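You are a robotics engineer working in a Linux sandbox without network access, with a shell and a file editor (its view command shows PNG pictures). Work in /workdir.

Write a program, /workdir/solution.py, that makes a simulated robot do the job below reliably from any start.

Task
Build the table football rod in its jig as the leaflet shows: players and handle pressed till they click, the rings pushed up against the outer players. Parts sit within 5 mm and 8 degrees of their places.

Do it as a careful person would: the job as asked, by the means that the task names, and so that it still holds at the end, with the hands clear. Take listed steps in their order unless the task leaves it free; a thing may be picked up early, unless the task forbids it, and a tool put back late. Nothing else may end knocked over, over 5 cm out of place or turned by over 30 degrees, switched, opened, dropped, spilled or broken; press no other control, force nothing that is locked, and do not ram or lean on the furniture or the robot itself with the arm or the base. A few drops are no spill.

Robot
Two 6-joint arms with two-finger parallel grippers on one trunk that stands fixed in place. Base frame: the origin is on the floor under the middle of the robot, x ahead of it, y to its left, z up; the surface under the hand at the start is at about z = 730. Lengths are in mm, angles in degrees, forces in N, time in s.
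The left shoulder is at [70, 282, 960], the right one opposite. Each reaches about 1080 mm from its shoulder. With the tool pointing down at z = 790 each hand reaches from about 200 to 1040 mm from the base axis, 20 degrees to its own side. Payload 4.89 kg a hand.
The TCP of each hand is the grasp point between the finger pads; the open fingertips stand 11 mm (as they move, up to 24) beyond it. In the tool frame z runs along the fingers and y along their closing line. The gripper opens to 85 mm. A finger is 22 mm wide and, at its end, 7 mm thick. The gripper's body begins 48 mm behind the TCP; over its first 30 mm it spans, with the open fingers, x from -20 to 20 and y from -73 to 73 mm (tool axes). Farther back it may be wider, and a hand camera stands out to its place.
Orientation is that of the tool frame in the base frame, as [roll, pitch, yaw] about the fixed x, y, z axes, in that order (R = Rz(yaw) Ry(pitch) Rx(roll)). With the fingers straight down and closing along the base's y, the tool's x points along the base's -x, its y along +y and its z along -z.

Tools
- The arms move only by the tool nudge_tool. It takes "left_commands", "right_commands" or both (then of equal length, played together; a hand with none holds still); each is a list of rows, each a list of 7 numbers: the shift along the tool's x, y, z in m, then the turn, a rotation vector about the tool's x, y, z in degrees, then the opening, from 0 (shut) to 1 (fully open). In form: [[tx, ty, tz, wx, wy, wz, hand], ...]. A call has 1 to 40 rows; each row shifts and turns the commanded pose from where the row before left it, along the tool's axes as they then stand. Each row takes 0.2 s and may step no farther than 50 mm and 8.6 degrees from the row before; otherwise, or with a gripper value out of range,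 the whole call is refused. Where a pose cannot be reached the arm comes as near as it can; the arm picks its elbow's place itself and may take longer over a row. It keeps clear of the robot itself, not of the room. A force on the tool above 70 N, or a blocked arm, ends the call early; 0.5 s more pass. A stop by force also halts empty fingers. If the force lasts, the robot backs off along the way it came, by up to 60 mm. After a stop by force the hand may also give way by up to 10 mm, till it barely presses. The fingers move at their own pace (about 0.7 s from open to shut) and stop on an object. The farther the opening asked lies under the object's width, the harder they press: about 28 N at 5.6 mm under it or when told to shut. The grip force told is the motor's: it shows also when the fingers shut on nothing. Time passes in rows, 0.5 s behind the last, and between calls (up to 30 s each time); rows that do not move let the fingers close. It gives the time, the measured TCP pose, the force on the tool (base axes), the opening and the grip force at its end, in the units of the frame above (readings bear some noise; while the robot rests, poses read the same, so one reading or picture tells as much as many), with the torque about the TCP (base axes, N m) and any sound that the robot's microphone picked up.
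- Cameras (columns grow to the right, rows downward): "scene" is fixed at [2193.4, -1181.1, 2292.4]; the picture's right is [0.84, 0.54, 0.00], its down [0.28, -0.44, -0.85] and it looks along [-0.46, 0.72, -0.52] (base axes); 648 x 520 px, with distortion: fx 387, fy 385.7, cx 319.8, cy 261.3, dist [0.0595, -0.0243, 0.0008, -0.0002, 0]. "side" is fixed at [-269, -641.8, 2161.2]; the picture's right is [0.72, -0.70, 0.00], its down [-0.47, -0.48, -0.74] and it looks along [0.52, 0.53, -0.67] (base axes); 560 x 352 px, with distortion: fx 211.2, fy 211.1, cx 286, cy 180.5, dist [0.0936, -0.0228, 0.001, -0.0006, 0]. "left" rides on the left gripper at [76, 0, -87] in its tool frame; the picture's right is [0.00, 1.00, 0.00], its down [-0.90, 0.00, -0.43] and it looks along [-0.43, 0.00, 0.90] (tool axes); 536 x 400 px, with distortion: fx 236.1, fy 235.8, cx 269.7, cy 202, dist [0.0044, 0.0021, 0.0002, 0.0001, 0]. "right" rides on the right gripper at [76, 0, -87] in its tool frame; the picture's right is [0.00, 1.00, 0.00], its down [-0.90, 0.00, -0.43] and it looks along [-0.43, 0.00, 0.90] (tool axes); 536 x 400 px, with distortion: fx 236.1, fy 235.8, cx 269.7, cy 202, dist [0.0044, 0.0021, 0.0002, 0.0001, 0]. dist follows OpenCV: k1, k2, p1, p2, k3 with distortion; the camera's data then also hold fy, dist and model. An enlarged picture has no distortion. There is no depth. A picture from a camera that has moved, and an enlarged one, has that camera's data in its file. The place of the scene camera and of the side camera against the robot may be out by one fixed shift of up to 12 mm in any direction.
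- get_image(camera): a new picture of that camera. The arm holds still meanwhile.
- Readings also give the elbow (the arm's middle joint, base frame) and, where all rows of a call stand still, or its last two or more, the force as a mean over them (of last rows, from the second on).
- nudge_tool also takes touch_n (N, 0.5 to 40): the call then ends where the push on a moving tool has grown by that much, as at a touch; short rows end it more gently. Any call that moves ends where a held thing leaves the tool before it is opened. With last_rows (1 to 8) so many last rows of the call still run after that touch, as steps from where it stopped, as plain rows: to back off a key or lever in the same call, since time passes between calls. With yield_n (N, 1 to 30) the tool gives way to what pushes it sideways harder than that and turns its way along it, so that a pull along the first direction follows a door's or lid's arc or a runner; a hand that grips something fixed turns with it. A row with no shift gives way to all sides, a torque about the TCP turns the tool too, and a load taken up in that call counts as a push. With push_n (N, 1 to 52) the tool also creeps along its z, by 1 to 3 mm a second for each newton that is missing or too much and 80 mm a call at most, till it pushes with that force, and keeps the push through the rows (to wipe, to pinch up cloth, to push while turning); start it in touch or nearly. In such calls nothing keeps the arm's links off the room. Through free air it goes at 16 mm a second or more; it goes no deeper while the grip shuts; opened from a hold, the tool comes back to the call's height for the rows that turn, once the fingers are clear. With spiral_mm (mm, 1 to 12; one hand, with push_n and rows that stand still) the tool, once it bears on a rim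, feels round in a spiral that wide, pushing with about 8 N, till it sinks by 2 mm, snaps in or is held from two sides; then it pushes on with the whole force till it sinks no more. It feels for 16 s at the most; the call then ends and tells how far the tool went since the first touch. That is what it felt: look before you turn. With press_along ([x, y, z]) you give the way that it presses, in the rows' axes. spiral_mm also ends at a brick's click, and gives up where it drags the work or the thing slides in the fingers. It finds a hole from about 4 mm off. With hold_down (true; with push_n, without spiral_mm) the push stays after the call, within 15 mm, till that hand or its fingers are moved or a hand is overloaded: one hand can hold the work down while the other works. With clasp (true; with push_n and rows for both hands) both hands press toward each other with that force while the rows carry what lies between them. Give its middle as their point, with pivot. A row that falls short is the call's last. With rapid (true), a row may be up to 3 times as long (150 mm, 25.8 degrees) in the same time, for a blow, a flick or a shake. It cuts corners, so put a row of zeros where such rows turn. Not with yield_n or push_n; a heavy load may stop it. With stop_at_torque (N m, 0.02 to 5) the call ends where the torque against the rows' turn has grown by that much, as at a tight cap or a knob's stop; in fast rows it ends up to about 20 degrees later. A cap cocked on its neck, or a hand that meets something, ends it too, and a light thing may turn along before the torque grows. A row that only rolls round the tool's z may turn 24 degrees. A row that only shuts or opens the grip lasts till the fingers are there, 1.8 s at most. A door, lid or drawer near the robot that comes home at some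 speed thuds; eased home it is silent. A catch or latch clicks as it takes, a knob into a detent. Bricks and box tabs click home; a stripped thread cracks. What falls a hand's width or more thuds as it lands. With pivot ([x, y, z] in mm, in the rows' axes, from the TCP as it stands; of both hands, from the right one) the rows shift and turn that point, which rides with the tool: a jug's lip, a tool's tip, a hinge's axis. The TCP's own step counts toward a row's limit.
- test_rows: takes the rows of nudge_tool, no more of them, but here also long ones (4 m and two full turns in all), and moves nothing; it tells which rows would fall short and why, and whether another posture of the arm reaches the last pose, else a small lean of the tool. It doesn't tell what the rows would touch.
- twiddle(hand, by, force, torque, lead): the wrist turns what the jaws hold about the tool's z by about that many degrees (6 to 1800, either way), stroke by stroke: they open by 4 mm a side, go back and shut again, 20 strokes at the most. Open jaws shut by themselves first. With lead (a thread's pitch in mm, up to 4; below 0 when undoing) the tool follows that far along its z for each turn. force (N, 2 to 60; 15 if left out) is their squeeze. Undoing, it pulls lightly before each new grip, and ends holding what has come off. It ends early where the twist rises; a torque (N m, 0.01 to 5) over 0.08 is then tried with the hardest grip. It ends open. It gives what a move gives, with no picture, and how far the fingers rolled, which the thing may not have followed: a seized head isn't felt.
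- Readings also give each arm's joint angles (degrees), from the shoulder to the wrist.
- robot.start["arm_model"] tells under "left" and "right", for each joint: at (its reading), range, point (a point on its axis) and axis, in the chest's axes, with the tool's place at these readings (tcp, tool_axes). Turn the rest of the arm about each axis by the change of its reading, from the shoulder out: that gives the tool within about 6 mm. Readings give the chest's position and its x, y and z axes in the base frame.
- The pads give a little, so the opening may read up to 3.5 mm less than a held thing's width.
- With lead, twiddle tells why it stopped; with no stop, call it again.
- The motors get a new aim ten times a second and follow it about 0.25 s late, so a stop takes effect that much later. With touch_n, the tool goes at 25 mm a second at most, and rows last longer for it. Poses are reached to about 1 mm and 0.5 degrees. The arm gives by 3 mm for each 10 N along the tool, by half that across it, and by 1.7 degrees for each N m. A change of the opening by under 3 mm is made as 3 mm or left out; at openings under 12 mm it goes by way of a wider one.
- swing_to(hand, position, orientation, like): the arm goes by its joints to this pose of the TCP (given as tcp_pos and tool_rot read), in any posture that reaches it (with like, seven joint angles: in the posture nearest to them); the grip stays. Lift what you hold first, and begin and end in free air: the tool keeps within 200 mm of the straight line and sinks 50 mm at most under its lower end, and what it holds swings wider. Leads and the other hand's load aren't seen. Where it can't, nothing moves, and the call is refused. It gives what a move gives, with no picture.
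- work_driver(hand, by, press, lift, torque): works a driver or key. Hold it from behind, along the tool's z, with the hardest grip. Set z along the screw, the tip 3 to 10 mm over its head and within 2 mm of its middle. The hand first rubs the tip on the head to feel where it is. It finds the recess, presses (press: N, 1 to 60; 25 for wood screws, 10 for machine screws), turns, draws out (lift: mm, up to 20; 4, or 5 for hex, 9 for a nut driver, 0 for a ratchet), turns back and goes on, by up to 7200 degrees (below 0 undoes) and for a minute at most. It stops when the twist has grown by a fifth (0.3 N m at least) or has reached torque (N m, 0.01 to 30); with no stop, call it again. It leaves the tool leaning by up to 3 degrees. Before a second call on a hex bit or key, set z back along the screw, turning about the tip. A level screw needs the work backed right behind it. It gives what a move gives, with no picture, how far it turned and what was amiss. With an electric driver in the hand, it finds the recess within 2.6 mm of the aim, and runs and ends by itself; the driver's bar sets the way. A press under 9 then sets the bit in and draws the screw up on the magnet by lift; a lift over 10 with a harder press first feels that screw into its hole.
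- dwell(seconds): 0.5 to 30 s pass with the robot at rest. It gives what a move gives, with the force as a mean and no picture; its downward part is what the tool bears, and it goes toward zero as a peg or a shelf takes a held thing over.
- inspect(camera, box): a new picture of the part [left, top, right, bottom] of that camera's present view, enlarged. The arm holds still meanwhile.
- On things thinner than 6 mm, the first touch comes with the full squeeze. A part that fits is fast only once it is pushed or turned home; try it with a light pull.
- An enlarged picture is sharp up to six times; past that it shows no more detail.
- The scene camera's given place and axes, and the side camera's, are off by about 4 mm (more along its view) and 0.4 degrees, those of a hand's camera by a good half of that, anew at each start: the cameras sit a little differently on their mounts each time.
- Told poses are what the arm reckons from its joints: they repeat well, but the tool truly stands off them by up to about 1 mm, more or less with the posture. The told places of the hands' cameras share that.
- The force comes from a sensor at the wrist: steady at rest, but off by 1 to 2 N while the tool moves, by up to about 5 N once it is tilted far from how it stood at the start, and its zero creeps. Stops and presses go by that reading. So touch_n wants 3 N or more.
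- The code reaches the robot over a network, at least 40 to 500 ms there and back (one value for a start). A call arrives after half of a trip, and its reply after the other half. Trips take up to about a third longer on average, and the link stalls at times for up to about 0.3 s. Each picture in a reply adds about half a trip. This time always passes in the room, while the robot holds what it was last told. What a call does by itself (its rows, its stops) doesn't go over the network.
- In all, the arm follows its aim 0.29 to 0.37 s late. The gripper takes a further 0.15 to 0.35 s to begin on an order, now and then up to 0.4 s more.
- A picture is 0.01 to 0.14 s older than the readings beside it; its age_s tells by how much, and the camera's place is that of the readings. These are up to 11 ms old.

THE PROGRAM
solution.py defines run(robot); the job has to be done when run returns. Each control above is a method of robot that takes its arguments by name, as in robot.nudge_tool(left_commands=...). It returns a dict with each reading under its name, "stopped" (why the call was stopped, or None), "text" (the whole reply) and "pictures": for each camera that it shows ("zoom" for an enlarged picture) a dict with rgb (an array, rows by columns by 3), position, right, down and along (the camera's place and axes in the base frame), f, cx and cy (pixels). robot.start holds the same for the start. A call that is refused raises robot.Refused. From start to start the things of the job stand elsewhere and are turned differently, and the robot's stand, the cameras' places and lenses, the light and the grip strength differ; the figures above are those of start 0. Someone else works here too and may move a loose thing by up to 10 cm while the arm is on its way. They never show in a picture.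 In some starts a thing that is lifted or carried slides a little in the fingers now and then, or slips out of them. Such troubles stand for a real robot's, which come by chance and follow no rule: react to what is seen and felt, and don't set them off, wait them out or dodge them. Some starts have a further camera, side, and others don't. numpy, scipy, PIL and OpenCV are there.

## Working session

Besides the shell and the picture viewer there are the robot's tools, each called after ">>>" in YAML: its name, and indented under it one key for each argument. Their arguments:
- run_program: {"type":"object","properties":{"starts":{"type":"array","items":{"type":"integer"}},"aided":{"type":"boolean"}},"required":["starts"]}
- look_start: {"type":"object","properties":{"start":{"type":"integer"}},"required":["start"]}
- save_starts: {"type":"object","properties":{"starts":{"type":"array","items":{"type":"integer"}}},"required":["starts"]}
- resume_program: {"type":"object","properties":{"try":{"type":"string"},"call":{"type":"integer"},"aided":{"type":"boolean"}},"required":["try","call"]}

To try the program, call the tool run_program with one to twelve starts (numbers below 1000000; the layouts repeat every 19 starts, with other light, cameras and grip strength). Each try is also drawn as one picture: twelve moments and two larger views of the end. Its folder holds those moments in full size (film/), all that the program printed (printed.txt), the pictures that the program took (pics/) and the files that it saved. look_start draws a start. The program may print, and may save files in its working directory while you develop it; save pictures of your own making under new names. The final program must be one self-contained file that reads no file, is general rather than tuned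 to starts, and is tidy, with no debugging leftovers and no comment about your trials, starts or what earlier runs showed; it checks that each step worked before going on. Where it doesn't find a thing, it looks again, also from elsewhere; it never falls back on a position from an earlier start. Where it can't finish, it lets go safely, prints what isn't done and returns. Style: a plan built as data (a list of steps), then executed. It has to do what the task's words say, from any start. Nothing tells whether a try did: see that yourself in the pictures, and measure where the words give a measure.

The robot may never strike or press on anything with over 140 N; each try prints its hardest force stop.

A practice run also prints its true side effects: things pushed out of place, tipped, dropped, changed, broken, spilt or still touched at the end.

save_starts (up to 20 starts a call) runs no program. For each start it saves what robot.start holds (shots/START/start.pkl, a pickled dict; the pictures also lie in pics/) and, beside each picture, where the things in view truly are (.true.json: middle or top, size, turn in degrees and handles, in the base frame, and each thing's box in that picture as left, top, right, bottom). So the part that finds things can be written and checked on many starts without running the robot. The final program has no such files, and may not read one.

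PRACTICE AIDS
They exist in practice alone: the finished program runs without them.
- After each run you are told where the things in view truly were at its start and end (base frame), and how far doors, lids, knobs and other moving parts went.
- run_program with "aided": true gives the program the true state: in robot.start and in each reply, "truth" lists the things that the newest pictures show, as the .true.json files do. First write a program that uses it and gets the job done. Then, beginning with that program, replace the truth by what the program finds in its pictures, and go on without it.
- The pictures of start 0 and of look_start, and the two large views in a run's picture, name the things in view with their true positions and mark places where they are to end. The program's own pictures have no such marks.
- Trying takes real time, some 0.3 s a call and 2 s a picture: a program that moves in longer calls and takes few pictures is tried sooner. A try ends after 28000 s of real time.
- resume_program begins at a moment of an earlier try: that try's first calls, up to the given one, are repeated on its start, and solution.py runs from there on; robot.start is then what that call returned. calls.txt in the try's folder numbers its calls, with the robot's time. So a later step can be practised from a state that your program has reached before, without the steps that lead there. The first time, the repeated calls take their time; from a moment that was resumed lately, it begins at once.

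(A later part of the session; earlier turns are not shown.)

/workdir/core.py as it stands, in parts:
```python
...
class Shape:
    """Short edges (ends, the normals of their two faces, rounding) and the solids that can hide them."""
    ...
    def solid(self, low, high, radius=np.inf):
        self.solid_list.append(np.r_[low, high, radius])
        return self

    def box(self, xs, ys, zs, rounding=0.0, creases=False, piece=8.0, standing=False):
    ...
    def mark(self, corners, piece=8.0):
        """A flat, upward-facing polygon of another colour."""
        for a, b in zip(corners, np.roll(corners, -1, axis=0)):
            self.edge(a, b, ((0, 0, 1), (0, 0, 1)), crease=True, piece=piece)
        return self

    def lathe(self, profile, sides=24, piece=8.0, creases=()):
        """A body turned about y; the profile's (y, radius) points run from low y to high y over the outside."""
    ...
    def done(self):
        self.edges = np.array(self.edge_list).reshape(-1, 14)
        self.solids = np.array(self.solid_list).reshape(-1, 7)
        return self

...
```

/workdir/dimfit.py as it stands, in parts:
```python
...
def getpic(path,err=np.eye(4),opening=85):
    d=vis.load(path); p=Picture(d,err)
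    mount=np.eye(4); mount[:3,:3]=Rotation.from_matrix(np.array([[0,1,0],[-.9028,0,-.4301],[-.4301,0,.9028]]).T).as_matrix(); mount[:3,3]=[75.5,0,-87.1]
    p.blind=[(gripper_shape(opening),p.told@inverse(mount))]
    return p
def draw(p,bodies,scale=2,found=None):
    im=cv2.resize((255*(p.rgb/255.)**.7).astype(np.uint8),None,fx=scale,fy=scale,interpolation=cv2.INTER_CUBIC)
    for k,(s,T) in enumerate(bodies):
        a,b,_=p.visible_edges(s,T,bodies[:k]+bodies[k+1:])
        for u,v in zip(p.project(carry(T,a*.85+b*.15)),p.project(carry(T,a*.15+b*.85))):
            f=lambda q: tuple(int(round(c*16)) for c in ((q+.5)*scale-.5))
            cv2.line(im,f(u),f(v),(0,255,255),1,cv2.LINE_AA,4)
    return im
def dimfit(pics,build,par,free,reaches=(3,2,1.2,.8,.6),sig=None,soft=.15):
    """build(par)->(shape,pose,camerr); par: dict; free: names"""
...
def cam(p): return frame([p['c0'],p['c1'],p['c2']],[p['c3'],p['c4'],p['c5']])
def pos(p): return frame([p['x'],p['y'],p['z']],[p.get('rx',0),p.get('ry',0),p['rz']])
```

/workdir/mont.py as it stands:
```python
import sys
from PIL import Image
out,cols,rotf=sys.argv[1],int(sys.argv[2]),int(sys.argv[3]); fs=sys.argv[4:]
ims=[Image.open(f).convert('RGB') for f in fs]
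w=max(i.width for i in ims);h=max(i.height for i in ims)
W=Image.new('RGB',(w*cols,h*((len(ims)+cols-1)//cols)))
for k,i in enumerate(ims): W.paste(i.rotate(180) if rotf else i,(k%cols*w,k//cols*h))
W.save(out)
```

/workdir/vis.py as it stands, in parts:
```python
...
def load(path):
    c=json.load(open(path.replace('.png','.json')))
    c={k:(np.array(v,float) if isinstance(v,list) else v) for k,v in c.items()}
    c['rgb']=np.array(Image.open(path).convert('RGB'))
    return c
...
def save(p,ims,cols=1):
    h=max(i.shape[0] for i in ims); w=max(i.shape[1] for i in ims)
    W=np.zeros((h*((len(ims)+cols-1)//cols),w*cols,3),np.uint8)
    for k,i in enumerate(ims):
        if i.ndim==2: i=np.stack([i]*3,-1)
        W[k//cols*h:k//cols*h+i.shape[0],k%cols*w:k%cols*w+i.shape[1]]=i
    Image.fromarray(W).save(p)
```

View /workdir/v/m.png

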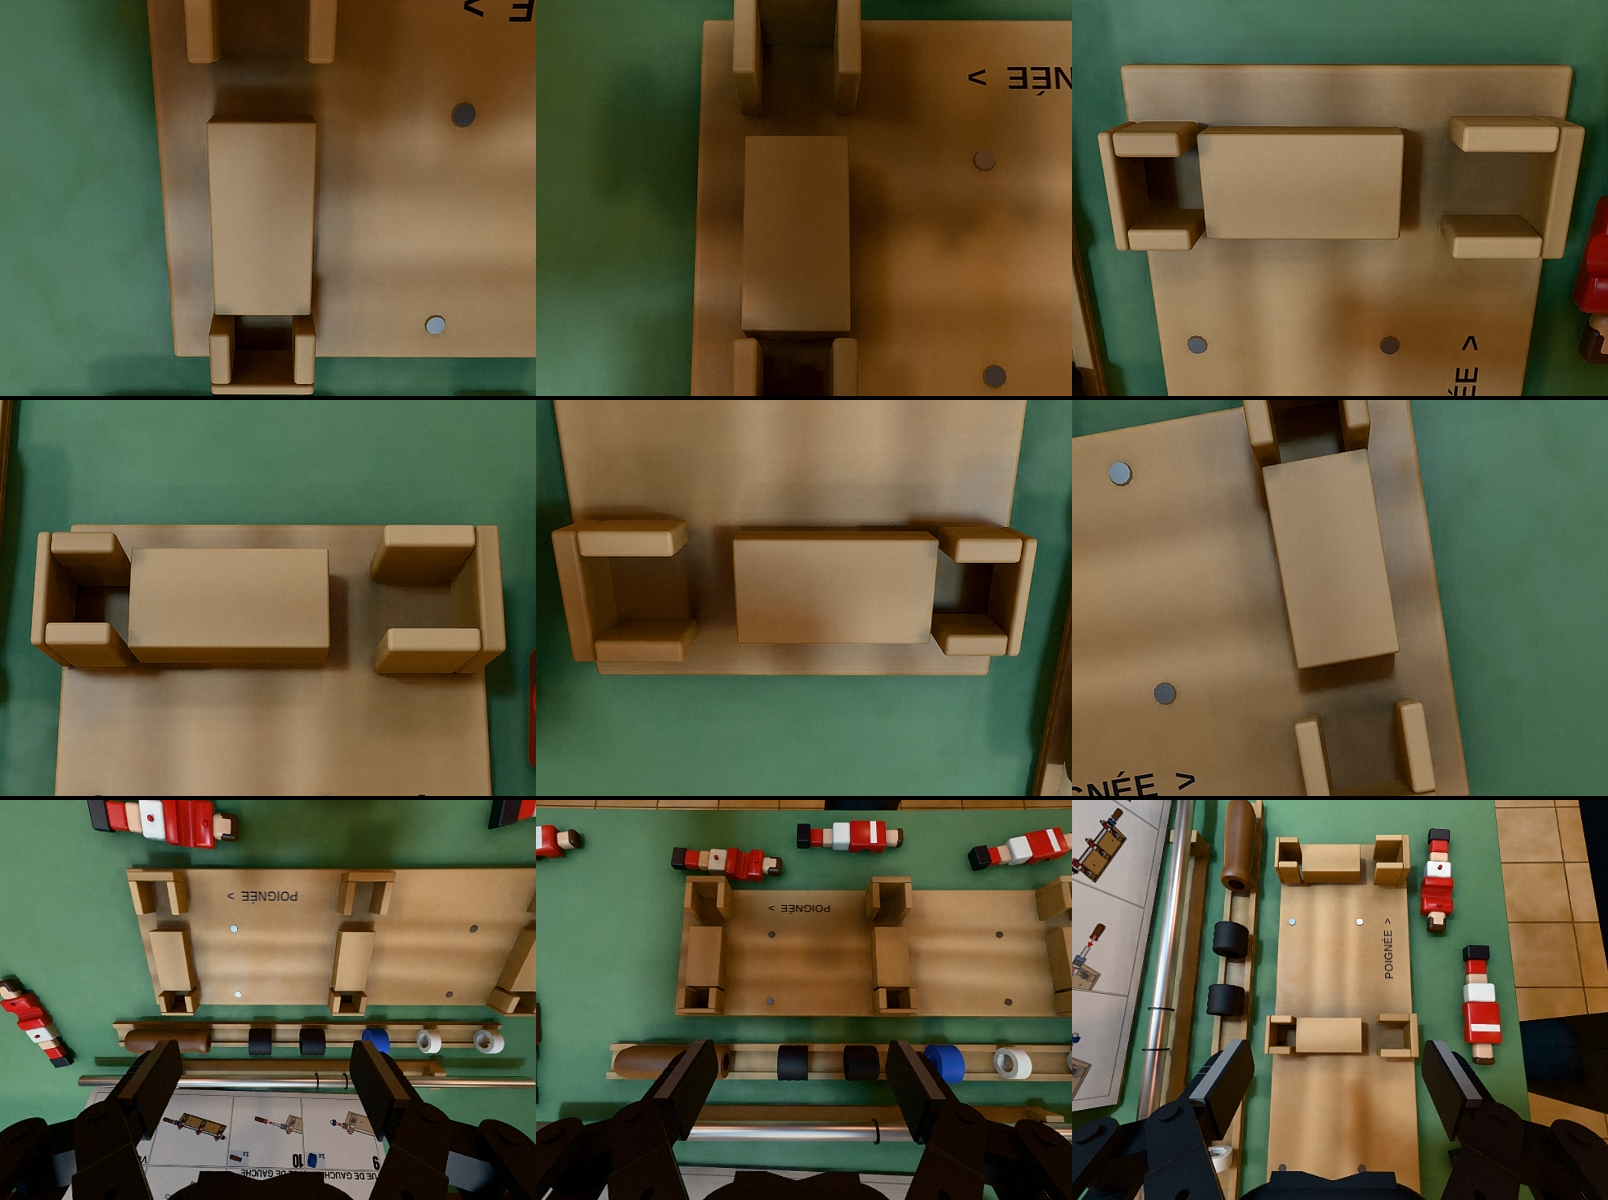

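```bash
cd /workdir; cat > fitjig.py <<'EOF'
from dimfit import *
import pickle
P='runs/013_start1/pics/'
names='006_zoom 010_right 015_zoom 020_right 025_zoom 029_right 034_zoom 039_right 044_zoom 048_right 053_zoom 058_right 063_zoom 068_right'.split()
pics=[getpic(P+n+'.png') for n in names]
def build(p):
    s=Shape()
    s.box((p['b0'],p['b1']),(p['by0'],p['by1']),(0,p['bz']),p['br'],piece=15.3)
    for y in (-p['pitch'],0,p['pitch']):
        s.box((p['p0'],p['p1']),(y-p['pw'],y+p['pw']),(p['bz'],p['pz']),p['pr'],True,standing=True,piece=11.3)
        for e,a,hw in ((-p['end'],p['f1'],p['fw']),(p['end'],p['h0'],p['hw'])):
            sg=np.sign(e)
            s.box((e,e+sg*p['et']),(y-hw-p['wt'],y+hw+p['wt']),(p['bz']-3,p['wz']),p['wr'],standing=True,piece=11.9)
            for sd in (-1,1): s.box((e,a),(y+sd*hw,y+sd*(hw+p['wt'])),(p['bz']-3,p['wz']),p['wr'],standing=True,piece=11.9)
    an=np.arange(8)*np.pi/4
    for sx in (p['s0'],p['s1']):
        for sy in (-p['sy'],p['sy']): s.mark(np.stack([sx+p['sr']*np.cos(an),sy+p['sr']*np.sin(an),0*an+p['sz']],1))
    return s.done(),pos(p),cam(p)
par=dict(x=455.4,y=-40.8,z=730,rz=0,c0=1.9,c1=-1.4,c2=3,c3=-.55,c4=0,c5=-.2,b0=-74,b1=70.3,by0=-225,by1=225,bz=12,br=1.,pitch=190,p0=-19.2,p1=43.5,pw=16.2,pr=.5,pz=31,end=65,f1=-36,fw=13,h0=46.9,hw=10.7,et=5,wt=7,wz=40,wr=1,s0=-19.5,s1=54,sy=126,sr=3.8,sz=13)
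c=['c%d'%i for i in range(6)]
sig=dict(c3=.4,c4=.4,c5=.4,sz=.5,br=.3,pr=.3,wr=.3)
par=dimfit(pics,build,par,['x','y','z','rz','s0','s1','sy']+c,(3,2,1.5),sig)
par=dimfit(pics,build,par,[k for k in par if k not in('bz',)],(1.5,1,.7,.5),sig)
pickle.dump(par,open('jigpar.pkl','wb'))
s,T,E=build(par)
vis.save('v/a.png',[draw(pics[i],[(s,T)],1.5) for i in (0,3,4,10)],2)
EOF
python3 fitjig.py
```

```text
n 1762 median |r| 0.282 x=454.64(0.05) y=-40.73(0.02) z=729.53(0.07) rz=0.01(0.02) s0=-19.29(0.08) s1=55.70(0.07) sy=125.21(0.06) c0=1.95(0.09) c1=-1.14(0.11) c2=3.32(0.08) c3=-0.51(0.02) c4=0.02(0.02) c5=-0.21(0.02)
  per view [0.22, 0.22, 0.26, 0.39, 0.28, 0.31, 0.46, 0.3, 0.14, 0.27, 0.29, 0.33, 0.22, 0.27]
n 1800 median |r| 0.21 x=454.75(0.05) y=-40.96(0.05) z=729.80(0.19) rz=-0.05(0.02) c0=2.06(0.07) c1=-1.52(0.10) c2=3.85(0.11) c3=-0.56(0.02) c4=-0.02(0.02) c5=-0.16(0.02) b0=-73.83(0.07) b1=69.99(0.07) by0=-224.21(0.09) by1=225.00(3.00) br=0.90(0.27) pitch=189.71(0.07) p0=-19.18(0.06) p1=43.52(0.06) pw=16.19(0.03) pr=0.27(0.07) pz=30.13(0.21) end=65.35(0.07) f1=-35.69(0.09) fw=12.92(0.07) h0=46.62(0.09) hw=10.98(0.07) et=4.76(0.07) wt=6.81(0.10) wz=39.39(0.22) wr=0.93(0.18) s0=-19.48(0.07) s1=55.36(0.08) sy=124.89(0.06) sr=4.09(0.04) sz=12.42(0.20)
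  per view [0.12, 0.17, 0.22, 0.27, 0.14, 0.23, 0.2, 0.29, 0.09, 0.27, 0.24, 0.21, 0.17, 0.25]
```

View /workdir/v/a.png

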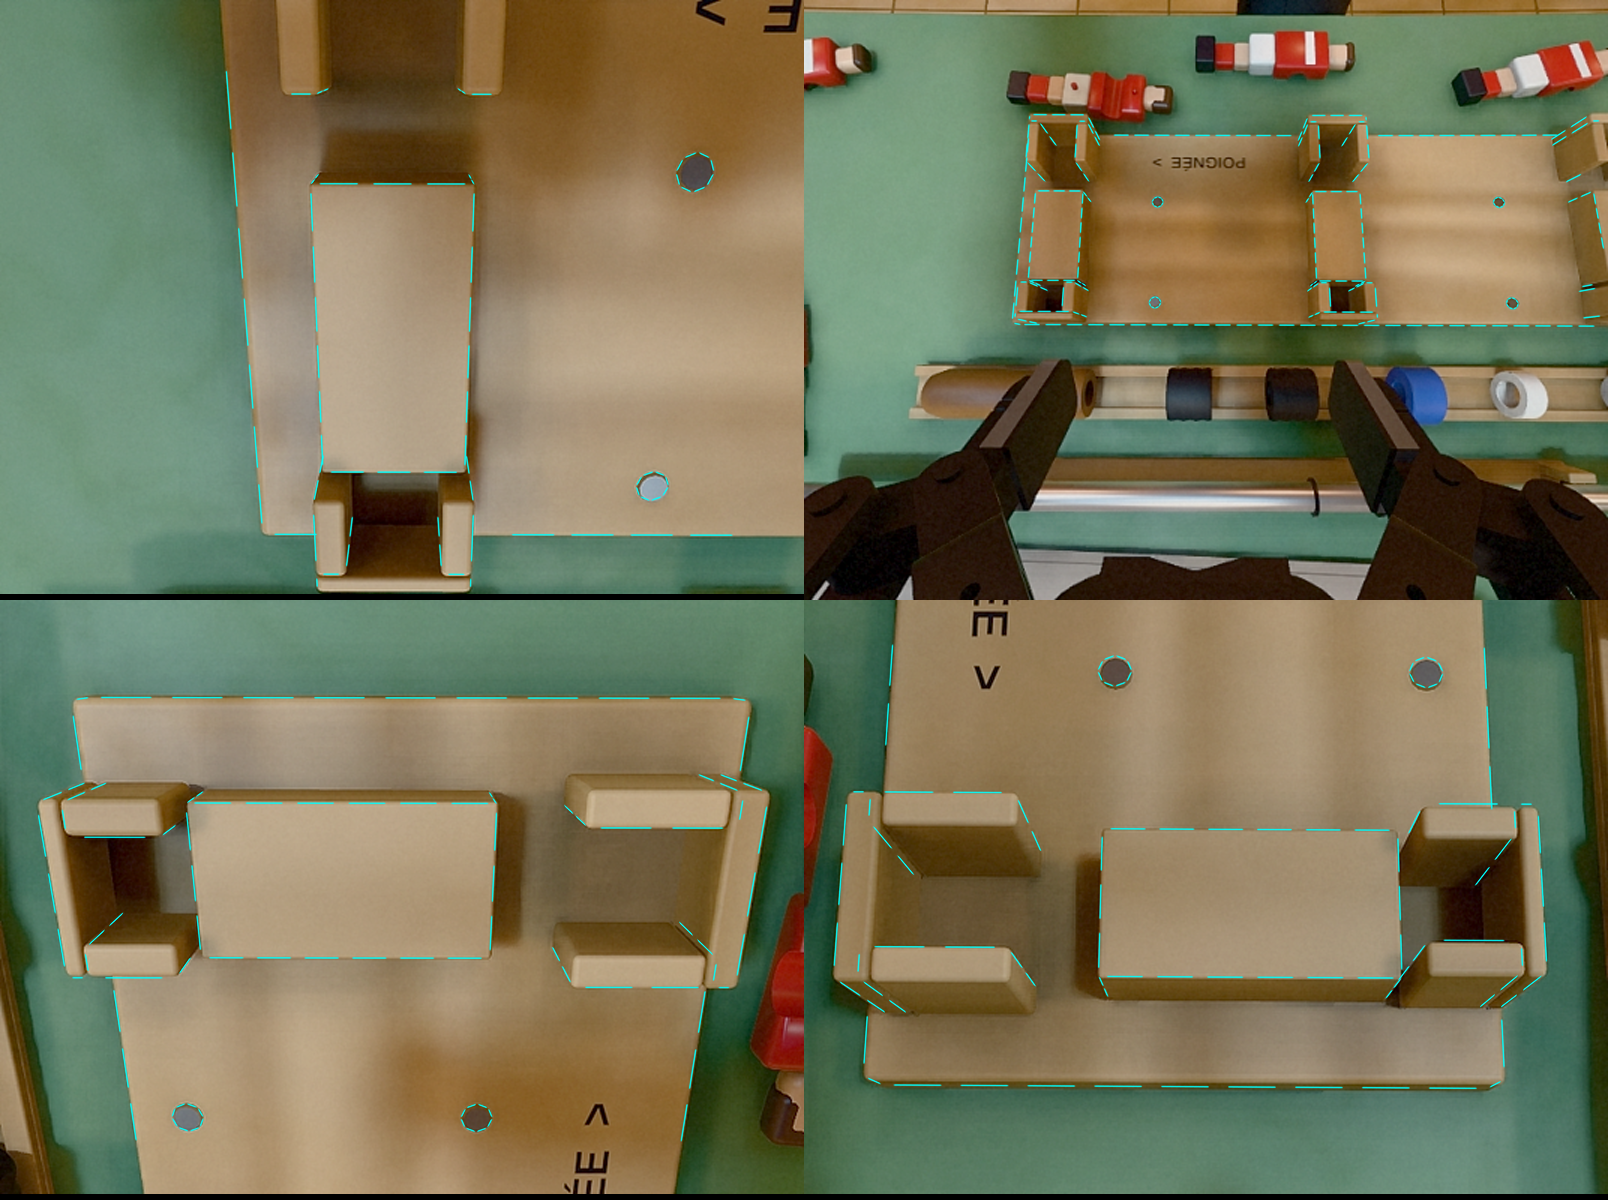

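```bash
cd /workdir; P=runs/013_start1/pics; python3 mont.py v/m.png 4 0 $P/{123,128,133,138,142,147,152,156,161,166,170,175,179,073,083,098}_zoom.png
```

```text
(no output)
```

View /workdir/v/m.png

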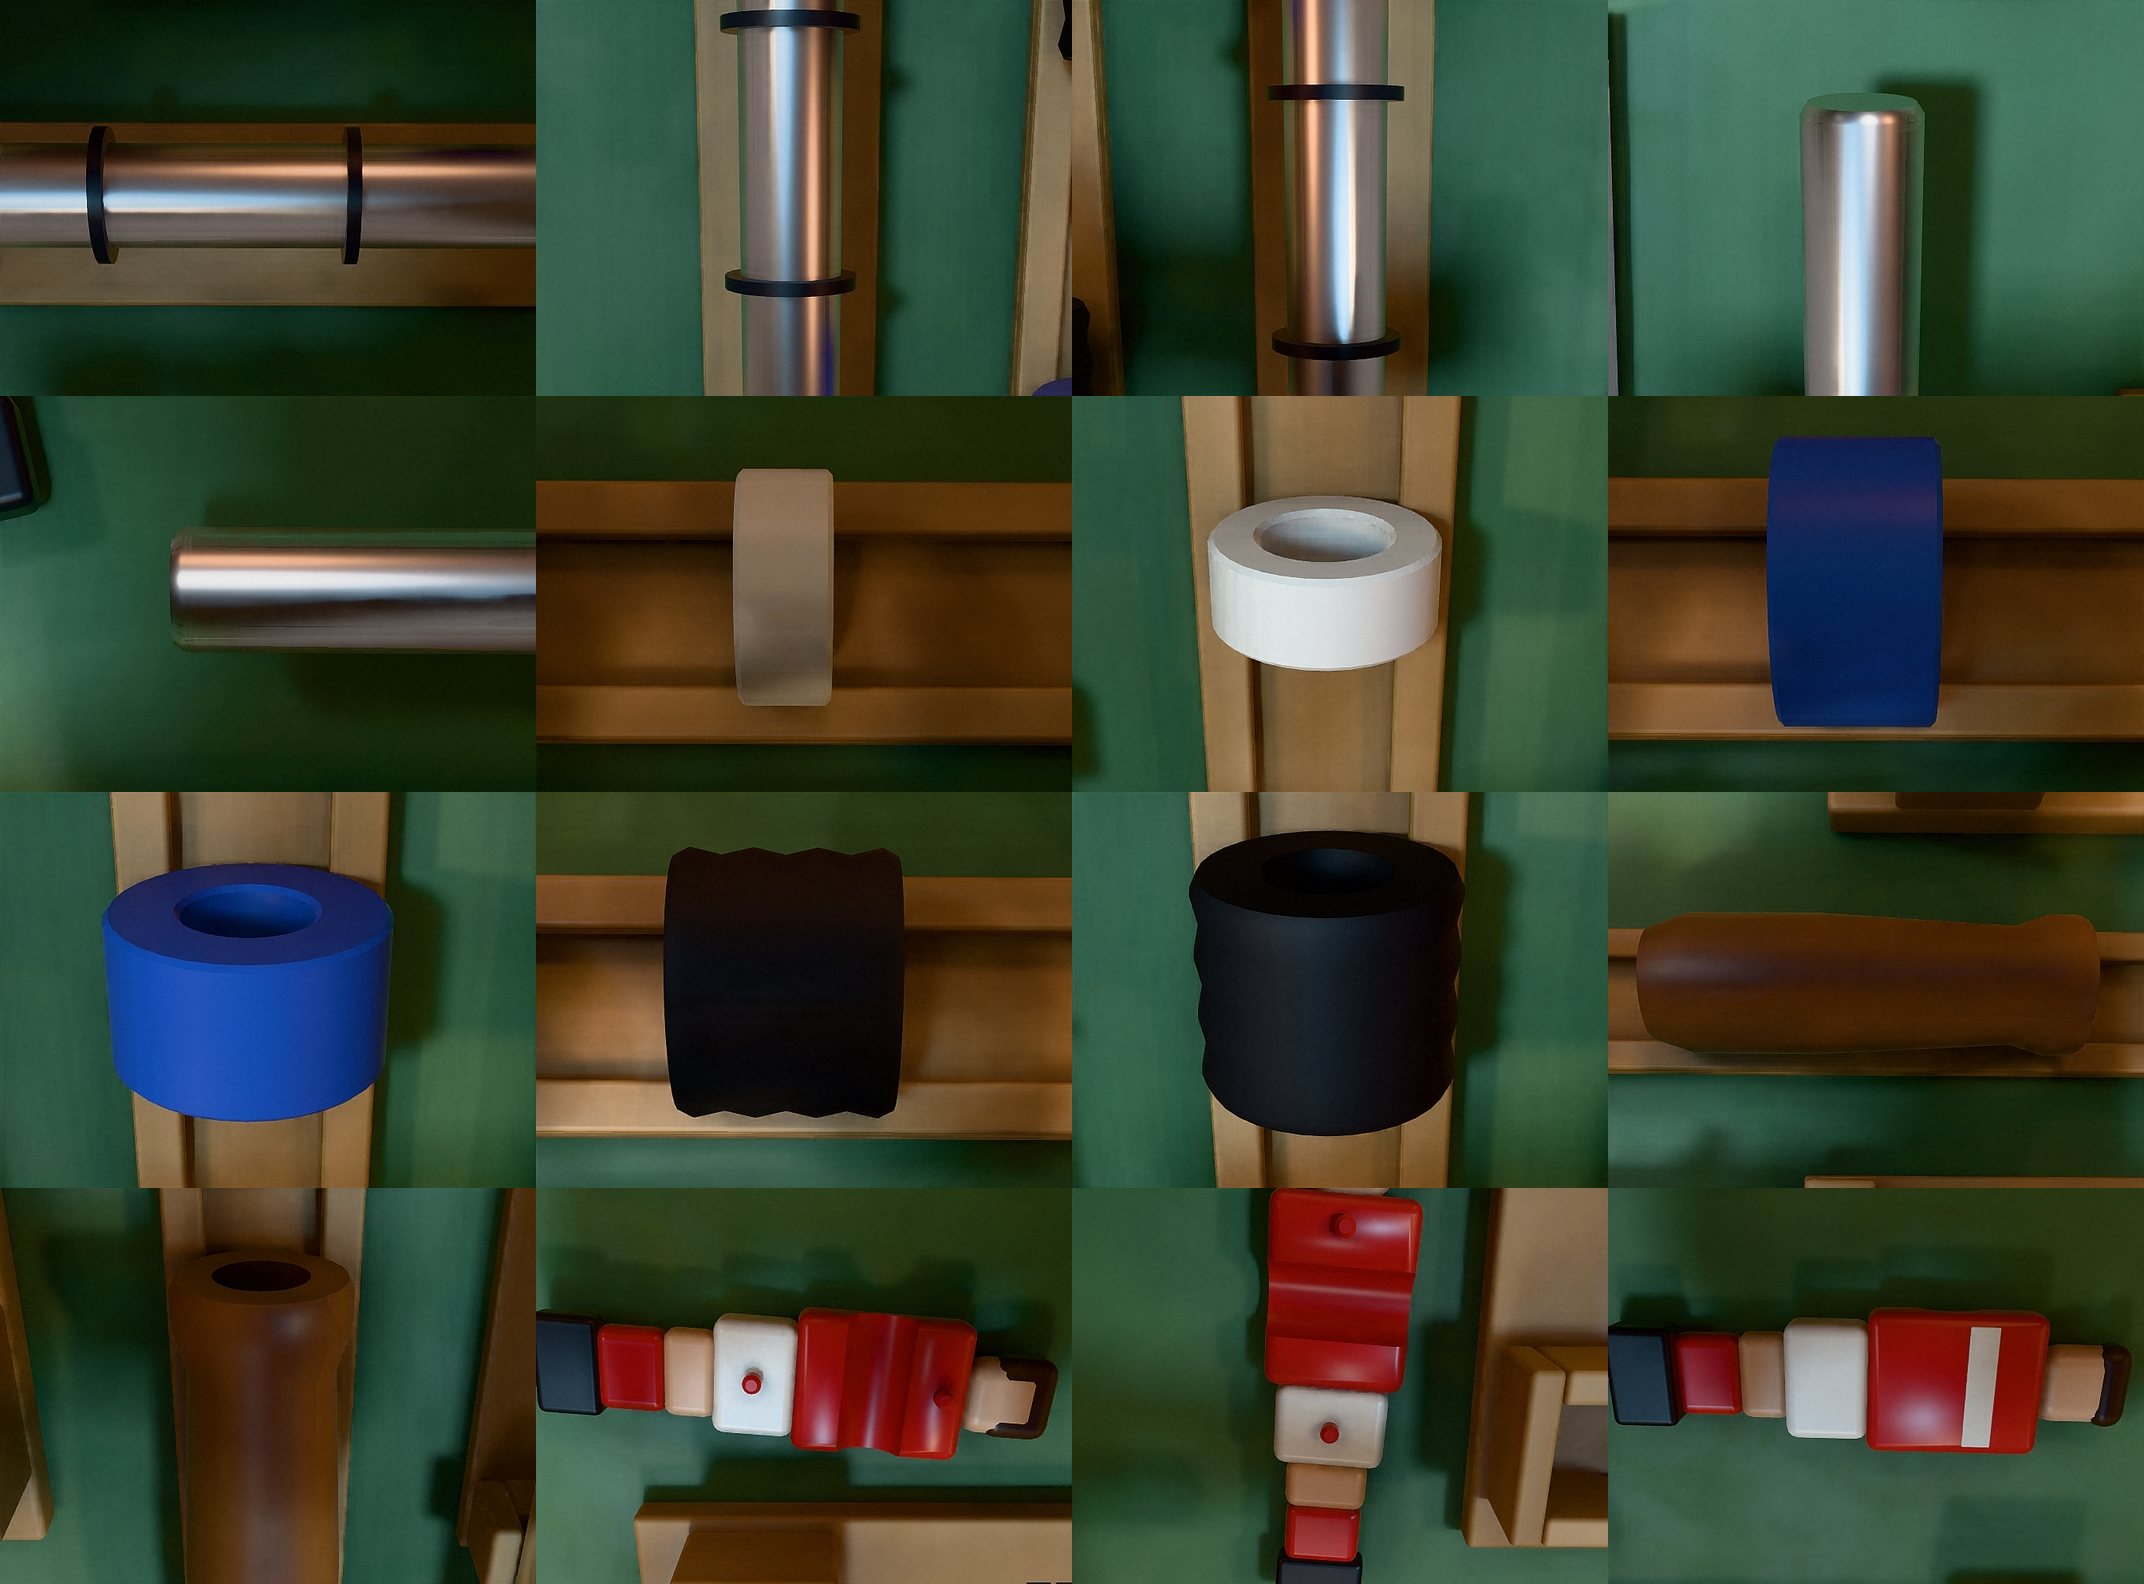

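```bash
cd /workdir; cat > fitparts.py <<'EOF'
from dimfit import *
import pickle
P='runs/013_start1/pics/'
jp=pickle.load(open('jigpar.pkl','rb')); C={k:jp[k] for k in jp if k[0]=='c'}
def pp(ns): return [getpic(P+'%03d_zoom.png'%n) for n in ns]
ims=[]
def show(pics,build,par):
    s,T,E=build(par); ims.extend(draw(p,[(s,T)],1) for p in pics)
# collars
pics=pp([123,128,133])
def build(p):
    s=Shape()
    for y in (p['ya'],p['yb']):
        s.lathe([(y-p['t']/2,7),(y-p['t']/2,p['R']),(y+p['t']/2,p['R']),(y+p['t']/2,7)])
    s.solid((-99,-300,-99),(99,300,99),8.3)
    return s.done(),pos(p),cam(p)
par=dict(C,x=631,y=-80,z=758,rz=0,ya=19,yb=57,t=2.2,R=10.5)
par=dimfit(pics,build,par,['x','z','ya','yb'],(3,2,1))
par=dimfit(pics,build,par,['x','z','ya','yb','t','R'],(1,.6,.4))
show(pics,build,par)
pics=pp([138,142])
def build(p):
    s=Shape().lathe([(-300,0),(-300,p['R']-1),(-299,p['R']),(-260,p['R']),(-260,0)])
    return s.done(),pos(p),cam(p)
par=dict(C,x=631,y=-80,z=758,rz=0,R=8)
par=dimfit(pics,build,par,['x','y','z'],(2,1,.6)); show(pics,build,par)
for ns,y,z,R,L in (([147,152],74,749,15,12),([156,161],5,753,18,20),([166,170],-74,751,16.5,28)):
    pics=pp(ns)
    def build(p):
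        h=p['L']/2;R=p['R'];b=p['b'];c=.8
        s=Shape().lathe([(-h+1,b),(-h,b),(-h,R-c),(-h+c,R),(h-c,R),(h,R-c),(h,b),(h-1,b)],creases=(1,6))
        return s.done(),pos(p),cam(p)
    par=dict(C,x=572,y=y,z=z,rz=0,R=R,L=L,b=9)
    par=dimfit(pics,build,par,['x','y','z','rz'],(2,1))
    par=dimfit(pics,build,par,['x','y','z','rz','rx','R','L','b'] if par.update(rx=0) is None else 0,(1,.6)); show(pics,build,par)
vis.save('v/a.png',ims,4)
EOF
python3 fitparts.py
```

```text
n 108 median |r| 0.221 x=629.10(0.09) z=757.35(0.86) ya=17.34(0.16) yb=56.25(0.15)
  per view [0.17, 0.23, 0.25]
n 110 median |r| 0.104 x=629.08(0.09) z=756.64(1.02) ya=17.51(0.16) yb=56.13(0.14) t=2.84(0.17) R=10.54(0.12)
  per view [0.13, 0.12, 0.08]
n 54 median |r| 0.059 x=631.19(0.08) y=-80.98(0.08) z=757.51(0.53)
  per view [0.04, 0.08]
n 88 median |r| 0.052 x=571.87(0.08) y=73.22(0.06) z=748.70(0.19) rz=-0.13(0.33)
  per view [0.07, 0.05]
n 86 median |r| 0.05 x=571.87(0.08) y=73.37(0.07) z=748.44(0.22) rz=-0.23(0.33) rx=0.78(0.32) R=15.01(0.11) L=12.16(0.10) b=9.22(0.12)
  per view [0.07, 0.04]
n 81 median |r| 0.056 x=572.29(0.08) y=4.28(0.06) z=751.96(0.18) rz=0.05(0.30)
  per view [0.07, 0.05]
n 81 median |r| 0.027 x=572.29(0.07) y=4.31(0.09) z=751.91(0.24) rz=0.01(0.29) rx=0.01(0.35) R=18.03(0.11) L=20.08(0.10) b=9.11(0.12)
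  per view [0.05, 0.02]
n 82 median |r| 0.079 x=572.35(0.08) y=-74.86(0.06) z=751.03(0.19) rz=0.02(0.37)
  per view [0.03, 0.17]
n 82 median |r| 0.037 x=572.28(0.07) y=-74.86(0.09) z=750.94(0.24) rz=-0.17(0.32) rx=-0.09(0.41) R=16.53(0.10) L=28.03(0.11) b=8.32(0.14)
  per view [0.03, 0.04]
```

View /workdir/v/a.png

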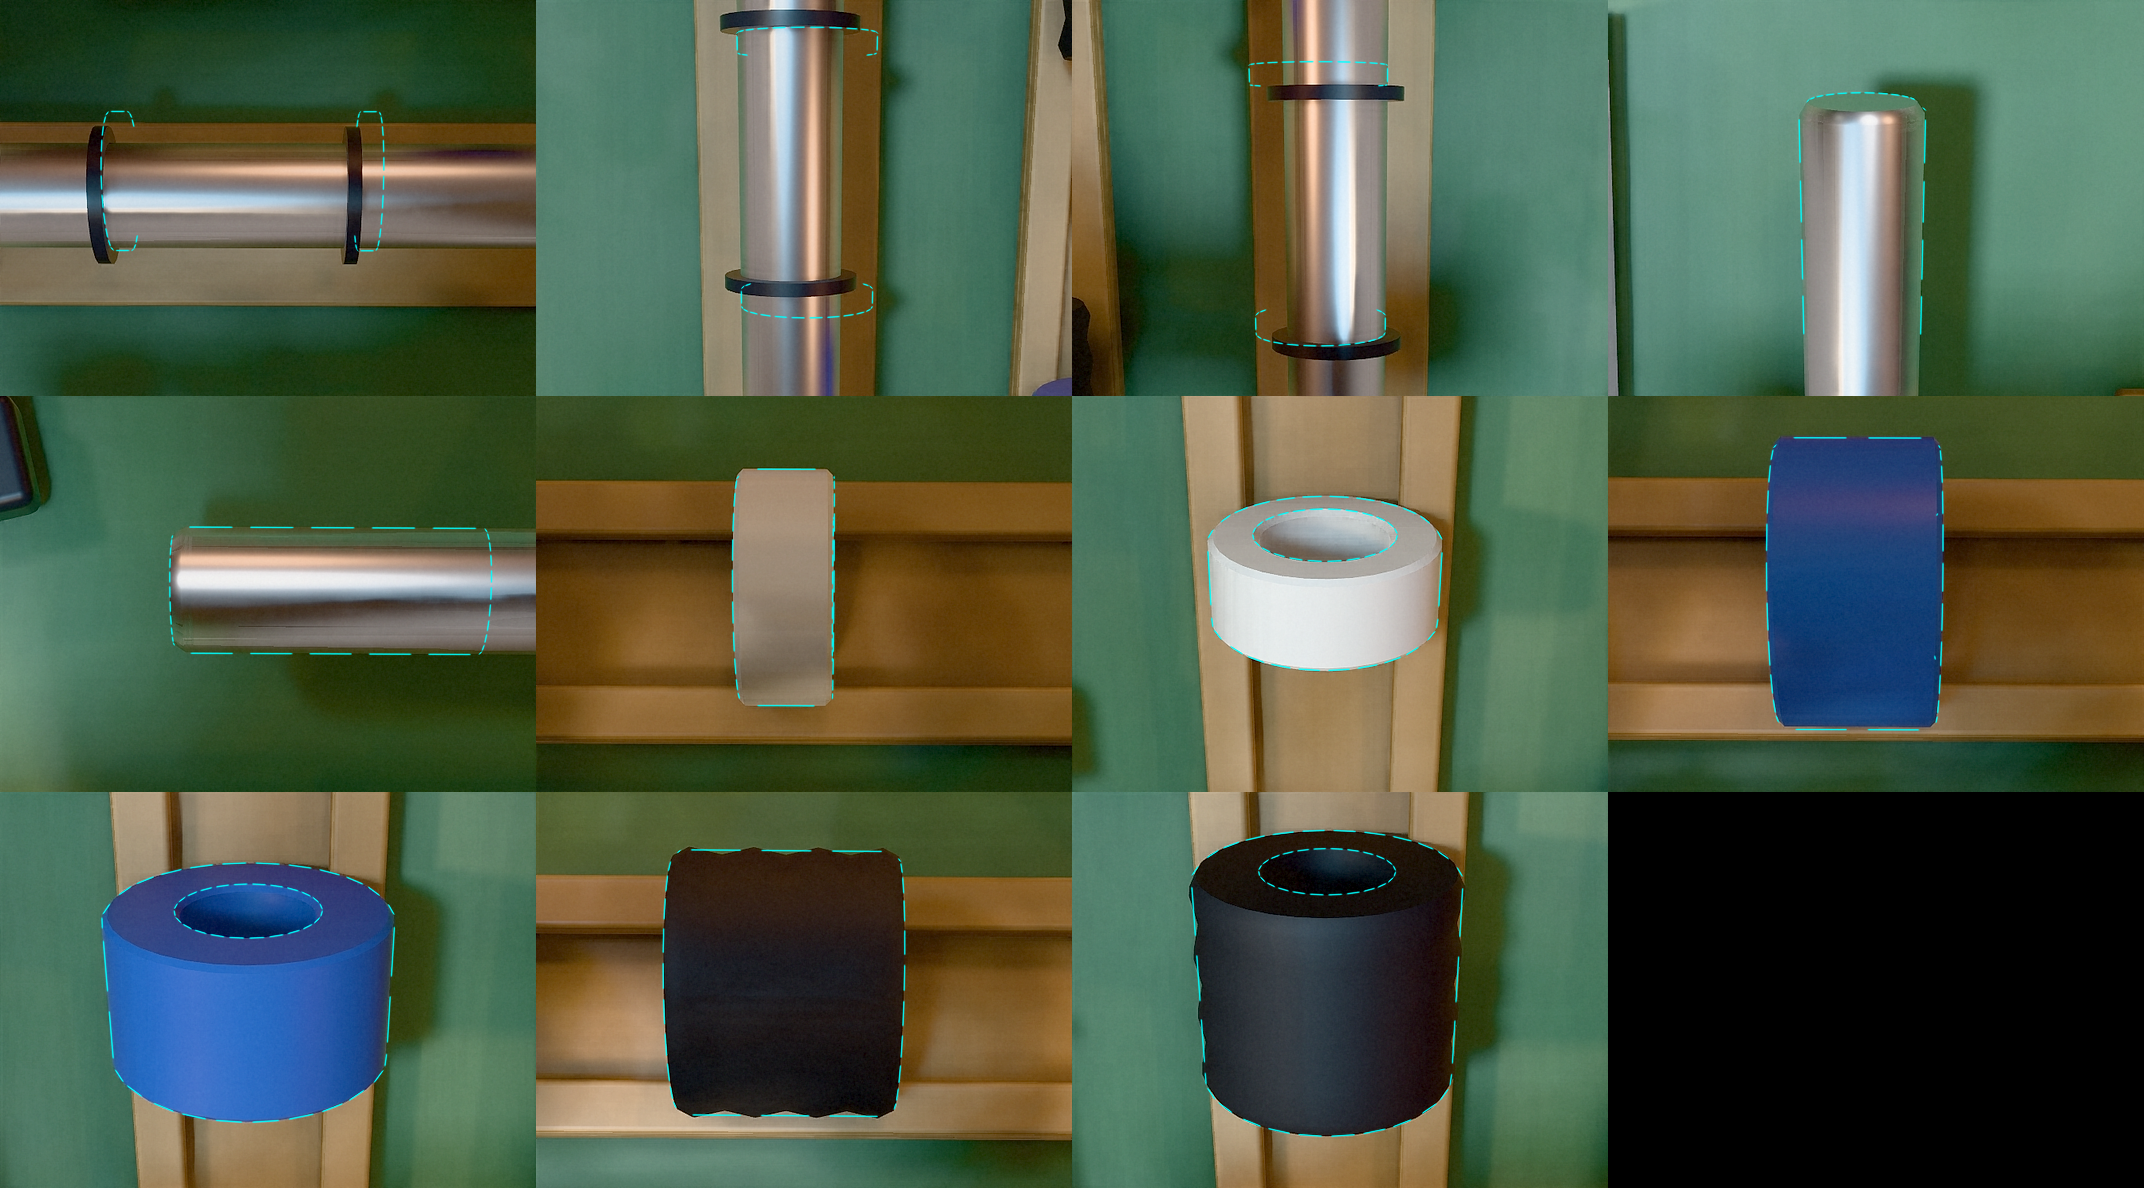

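```bash
cd /workdir; cat > fitparts2.py <<'EOF'
from dimfit import *
import pickle
P='runs/013_start1/pics/'
jp=pickle.load(open('jigpar.pkl','rb')); C={k:jp[k] for k in jp if k[0]=='c'}
def pp(ns): return [getpic(P+'%03d_zoom.png'%n) for n in ns]
ims=[]
def show(pics,build,par):
    s,T,E=build(par); ims.extend(draw(p,[(s,T)],1) for p in pics)
pics=pp([123,128,133])
def build(p):
    s=Shape()
    for y in (p['ya'],p['yb']):
        s.lathe([(y-p['t']/2,7),(y-p['t']/2,p['R']),(y+p['t']/2,p['R']),(y+p['t']/2,7)])
    s.solid((-99,-300,-99),(99,300,99),8.3)
    return s.done(),pos(p),cam(p)
par=dict(C,x=631.2,y=-80.9,z=757.7,rz=0,ya=16,yb=54,t=2.2,R=10.5)
par=dimfit(pics,build,par,['x','z','ya','yb'],(1.5,1))
par=dimfit(pics,build,par,['x','z','ya','yb','t','R'],(1,.6,.4))
show(pics,build,par)
pics=pp([175,179])
def build(p):
    ys=[-50,-47,-40,-25,-10,10,28,34,40,46,50]
    s=Shape().lathe([(-p['L']/2,0)]+[(y*p['L']/100,p['r%d'%i]) for i,y in enumerate(ys)]+[(p['L']/2,p['b']),(p['L']/2-1,p['b'])],creases=(12,),piece=30)
    return s.done(),pos(p),cam(p)
par=dict(C,x=572.2,y=-255.8,z=750,rz=0,rx=0,L=100,b=8.3,**{'r%d'%i:r for i,r in enumerate([11,13,15.5,16,15.5,14.5,13.2,13.5,15.5,16,15])})
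par=dimfit(pics,build,par,['x','y','z','rx'],(2,1.5))
par=dimfit(pics,build,par,['x','y','z','rx','b']+['r%d'%i for i in range(11)],(1.5,1,.6)); show(pics,build,par)
for ns,x,y,yaw,front in (([73,78,83,88,93],344,-220,86,0),([98,103,109,114,118],307,-75,89,1)):
    pics=pp(ns)
    def build(p):
        s=Shape(); xs=[p['x%d'%i] for i in range(7)]
        for i in range(6):
            s.box((xs[i],xs[i+1]),(-p['w%d'%i],p['w%d'%i]),(p['lo%d'%i],p['h%d'%i]),p['r'] ,piece=[8.3,8.3,6.3,7.3,7.5,7.3][i]*1.05)
        if front: s.mark(np.array([[p['sa'],-p['sw'],p['sz']],[p['sb'],-p['sw'],p['sz']],[p['sb'],p['sw'],p['sz']],[p['sa'],p['sw'],p['sz']]]))
        return s.done(),pos(p),cam(p)
    par=dict(C,x=x+.2,y=y-.8,z=729.6,rz=yaw,r=2,sa=24.5,sb=31.7,sw=15,sz=14.2)
    for i,v in enumerate([-64,-48,-32.5,-21,0,43,64]): par['x%d'%i]=v
    for i,v in enumerate([12,10,10.5,14,17,9.5]): par['w%d'%i]=v; par['lo%d'%i]=0; par['h%d'%i]=14
    par=dimfit(pics,build,par,['x','y','rz'],(2,1.5))
    par=dimfit(pics,build,par,['y' ,'x','rz','r']+[k+str(i) for k in('x','w','h','lo') for i in range(6)]+['x6']+(['sa','sb','sw','sz'] if front else []),(1.2,1,.7,.5),{'r':.5,**{'lo%d'%i:1 for i in range(6)}}); show(pics,build,par)
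vis.save('v/a.png',ims,4)
EOF
python3 fitparts2.py
```

```text
n 108 median |r| 0.048 x=631.60(0.08) z=756.52(0.51) ya=15.76(0.10) yb=54.28(0.07)
  per view [0.09, 0.04, 0.03]
n 108 median |r| 0.042 x=631.61(0.07) z=756.89(0.60) ya=15.75(0.10) yb=54.30(0.07) t=2.07(0.10) R=10.44(0.09)
  per view [0.09, 0.04, 0.02]
n 72 median |r| 0.198 x=571.86(0.08) y=-255.72(0.08) z=749.89(0.26) rx=0.80(0.52)
  per view [0.23, 0.12]
n 74 median |r| 0.097 x=571.65(0.08) y=-255.79(0.17) z=750.13(0.26) rx=-0.12(0.40) b=8.58(0.73) r0=10.30(0.53) r1=13.56(0.27) r2=15.71(0.45) r3=15.84(0.29) r4=16.31(0.43) r5=14.78(0.44) r6=14.03(0.42) r7=13.42(0.29) r8=15.46(0.27) r9=16.37(0.22) r10=15.09(0.32)
  per view [0.06, 0.16]
n 218 median |r| 0.335 x=343.76(0.05) y=-220.37(0.06) rz=85.43(0.08)
  per view [0.44, 0.24, 0.25, 0.34, 0.35]
n 208 median |r| 0.102 y=-220.57(1.13) x=343.75(0.10) rz=85.45(0.09) r=2.11(0.23) x0=-64.00(3.00) x1=-47.82(1.14) x2=-32.15(1.14) x3=-20.25(1.14) x4=-0.42(1.14) x5=42.22(1.14) w0=12.02(0.21) w1=9.85(0.16) w2=10.29(0.13) w3=13.83(0.09) w4=16.83(0.07) w5=9.58(0.15) h0=13.89(0.93) h1=14.38(0.36) h2=14.09(0.39) h3=13.74(0.35) h4=13.48(0.30) h5=13.57(0.59) lo0=-0.02(0.99) lo1=-0.06(0.97) lo2=0.07(0.92) lo3=0.06(0.74) lo4=0.01(0.68) lo5=0.20(0.88) x6=63.71(1.17)
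  per view [0.08, 0.15, 0.09, 0.16, 0.08]
n 272 median |r| 0.335 x=306.93(0.05) y=-76.39(0.05) rz=89.00(0.10)
  per view [0.44, 0.3, 0.26, 0.3, 0.36]
n 280 median |r| 0.077 y=-75.96(1.00) x=306.87(0.04) rz=88.99(0.07) r=2.35(0.23) x0=-64.00(3.00) x1=-48.70(1.01) x2=-31.80(1.01) x3=-20.49(1.01) x4=0.21(1.00) x5=43.01(1.00) w0=12.10(0.17) w1=9.78(0.13) w2=10.15(0.11) w3=13.93(0.09) w4=16.92(0.06) w5=9.38(0.16) h0=12.50(0.82) h1=13.82(0.40) h2=14.35(0.38) h3=13.45(0.37) h4=13.31(0.29) h5=10.92(0.69) lo0=0.00(0.96) lo1=-0.29(0.83) lo2=-0.28(0.88) lo3=-0.01(0.71) lo4=0.12(0.65) lo5=0.35(0.92) x6=64.71(1.06) sa=24.03(1.00) sb=31.15(1.00) sw=14.54(0.12) sz=13.72(0.24)
  per view [0.06, 0.06, 0.07, 0.17, 0.08]
```

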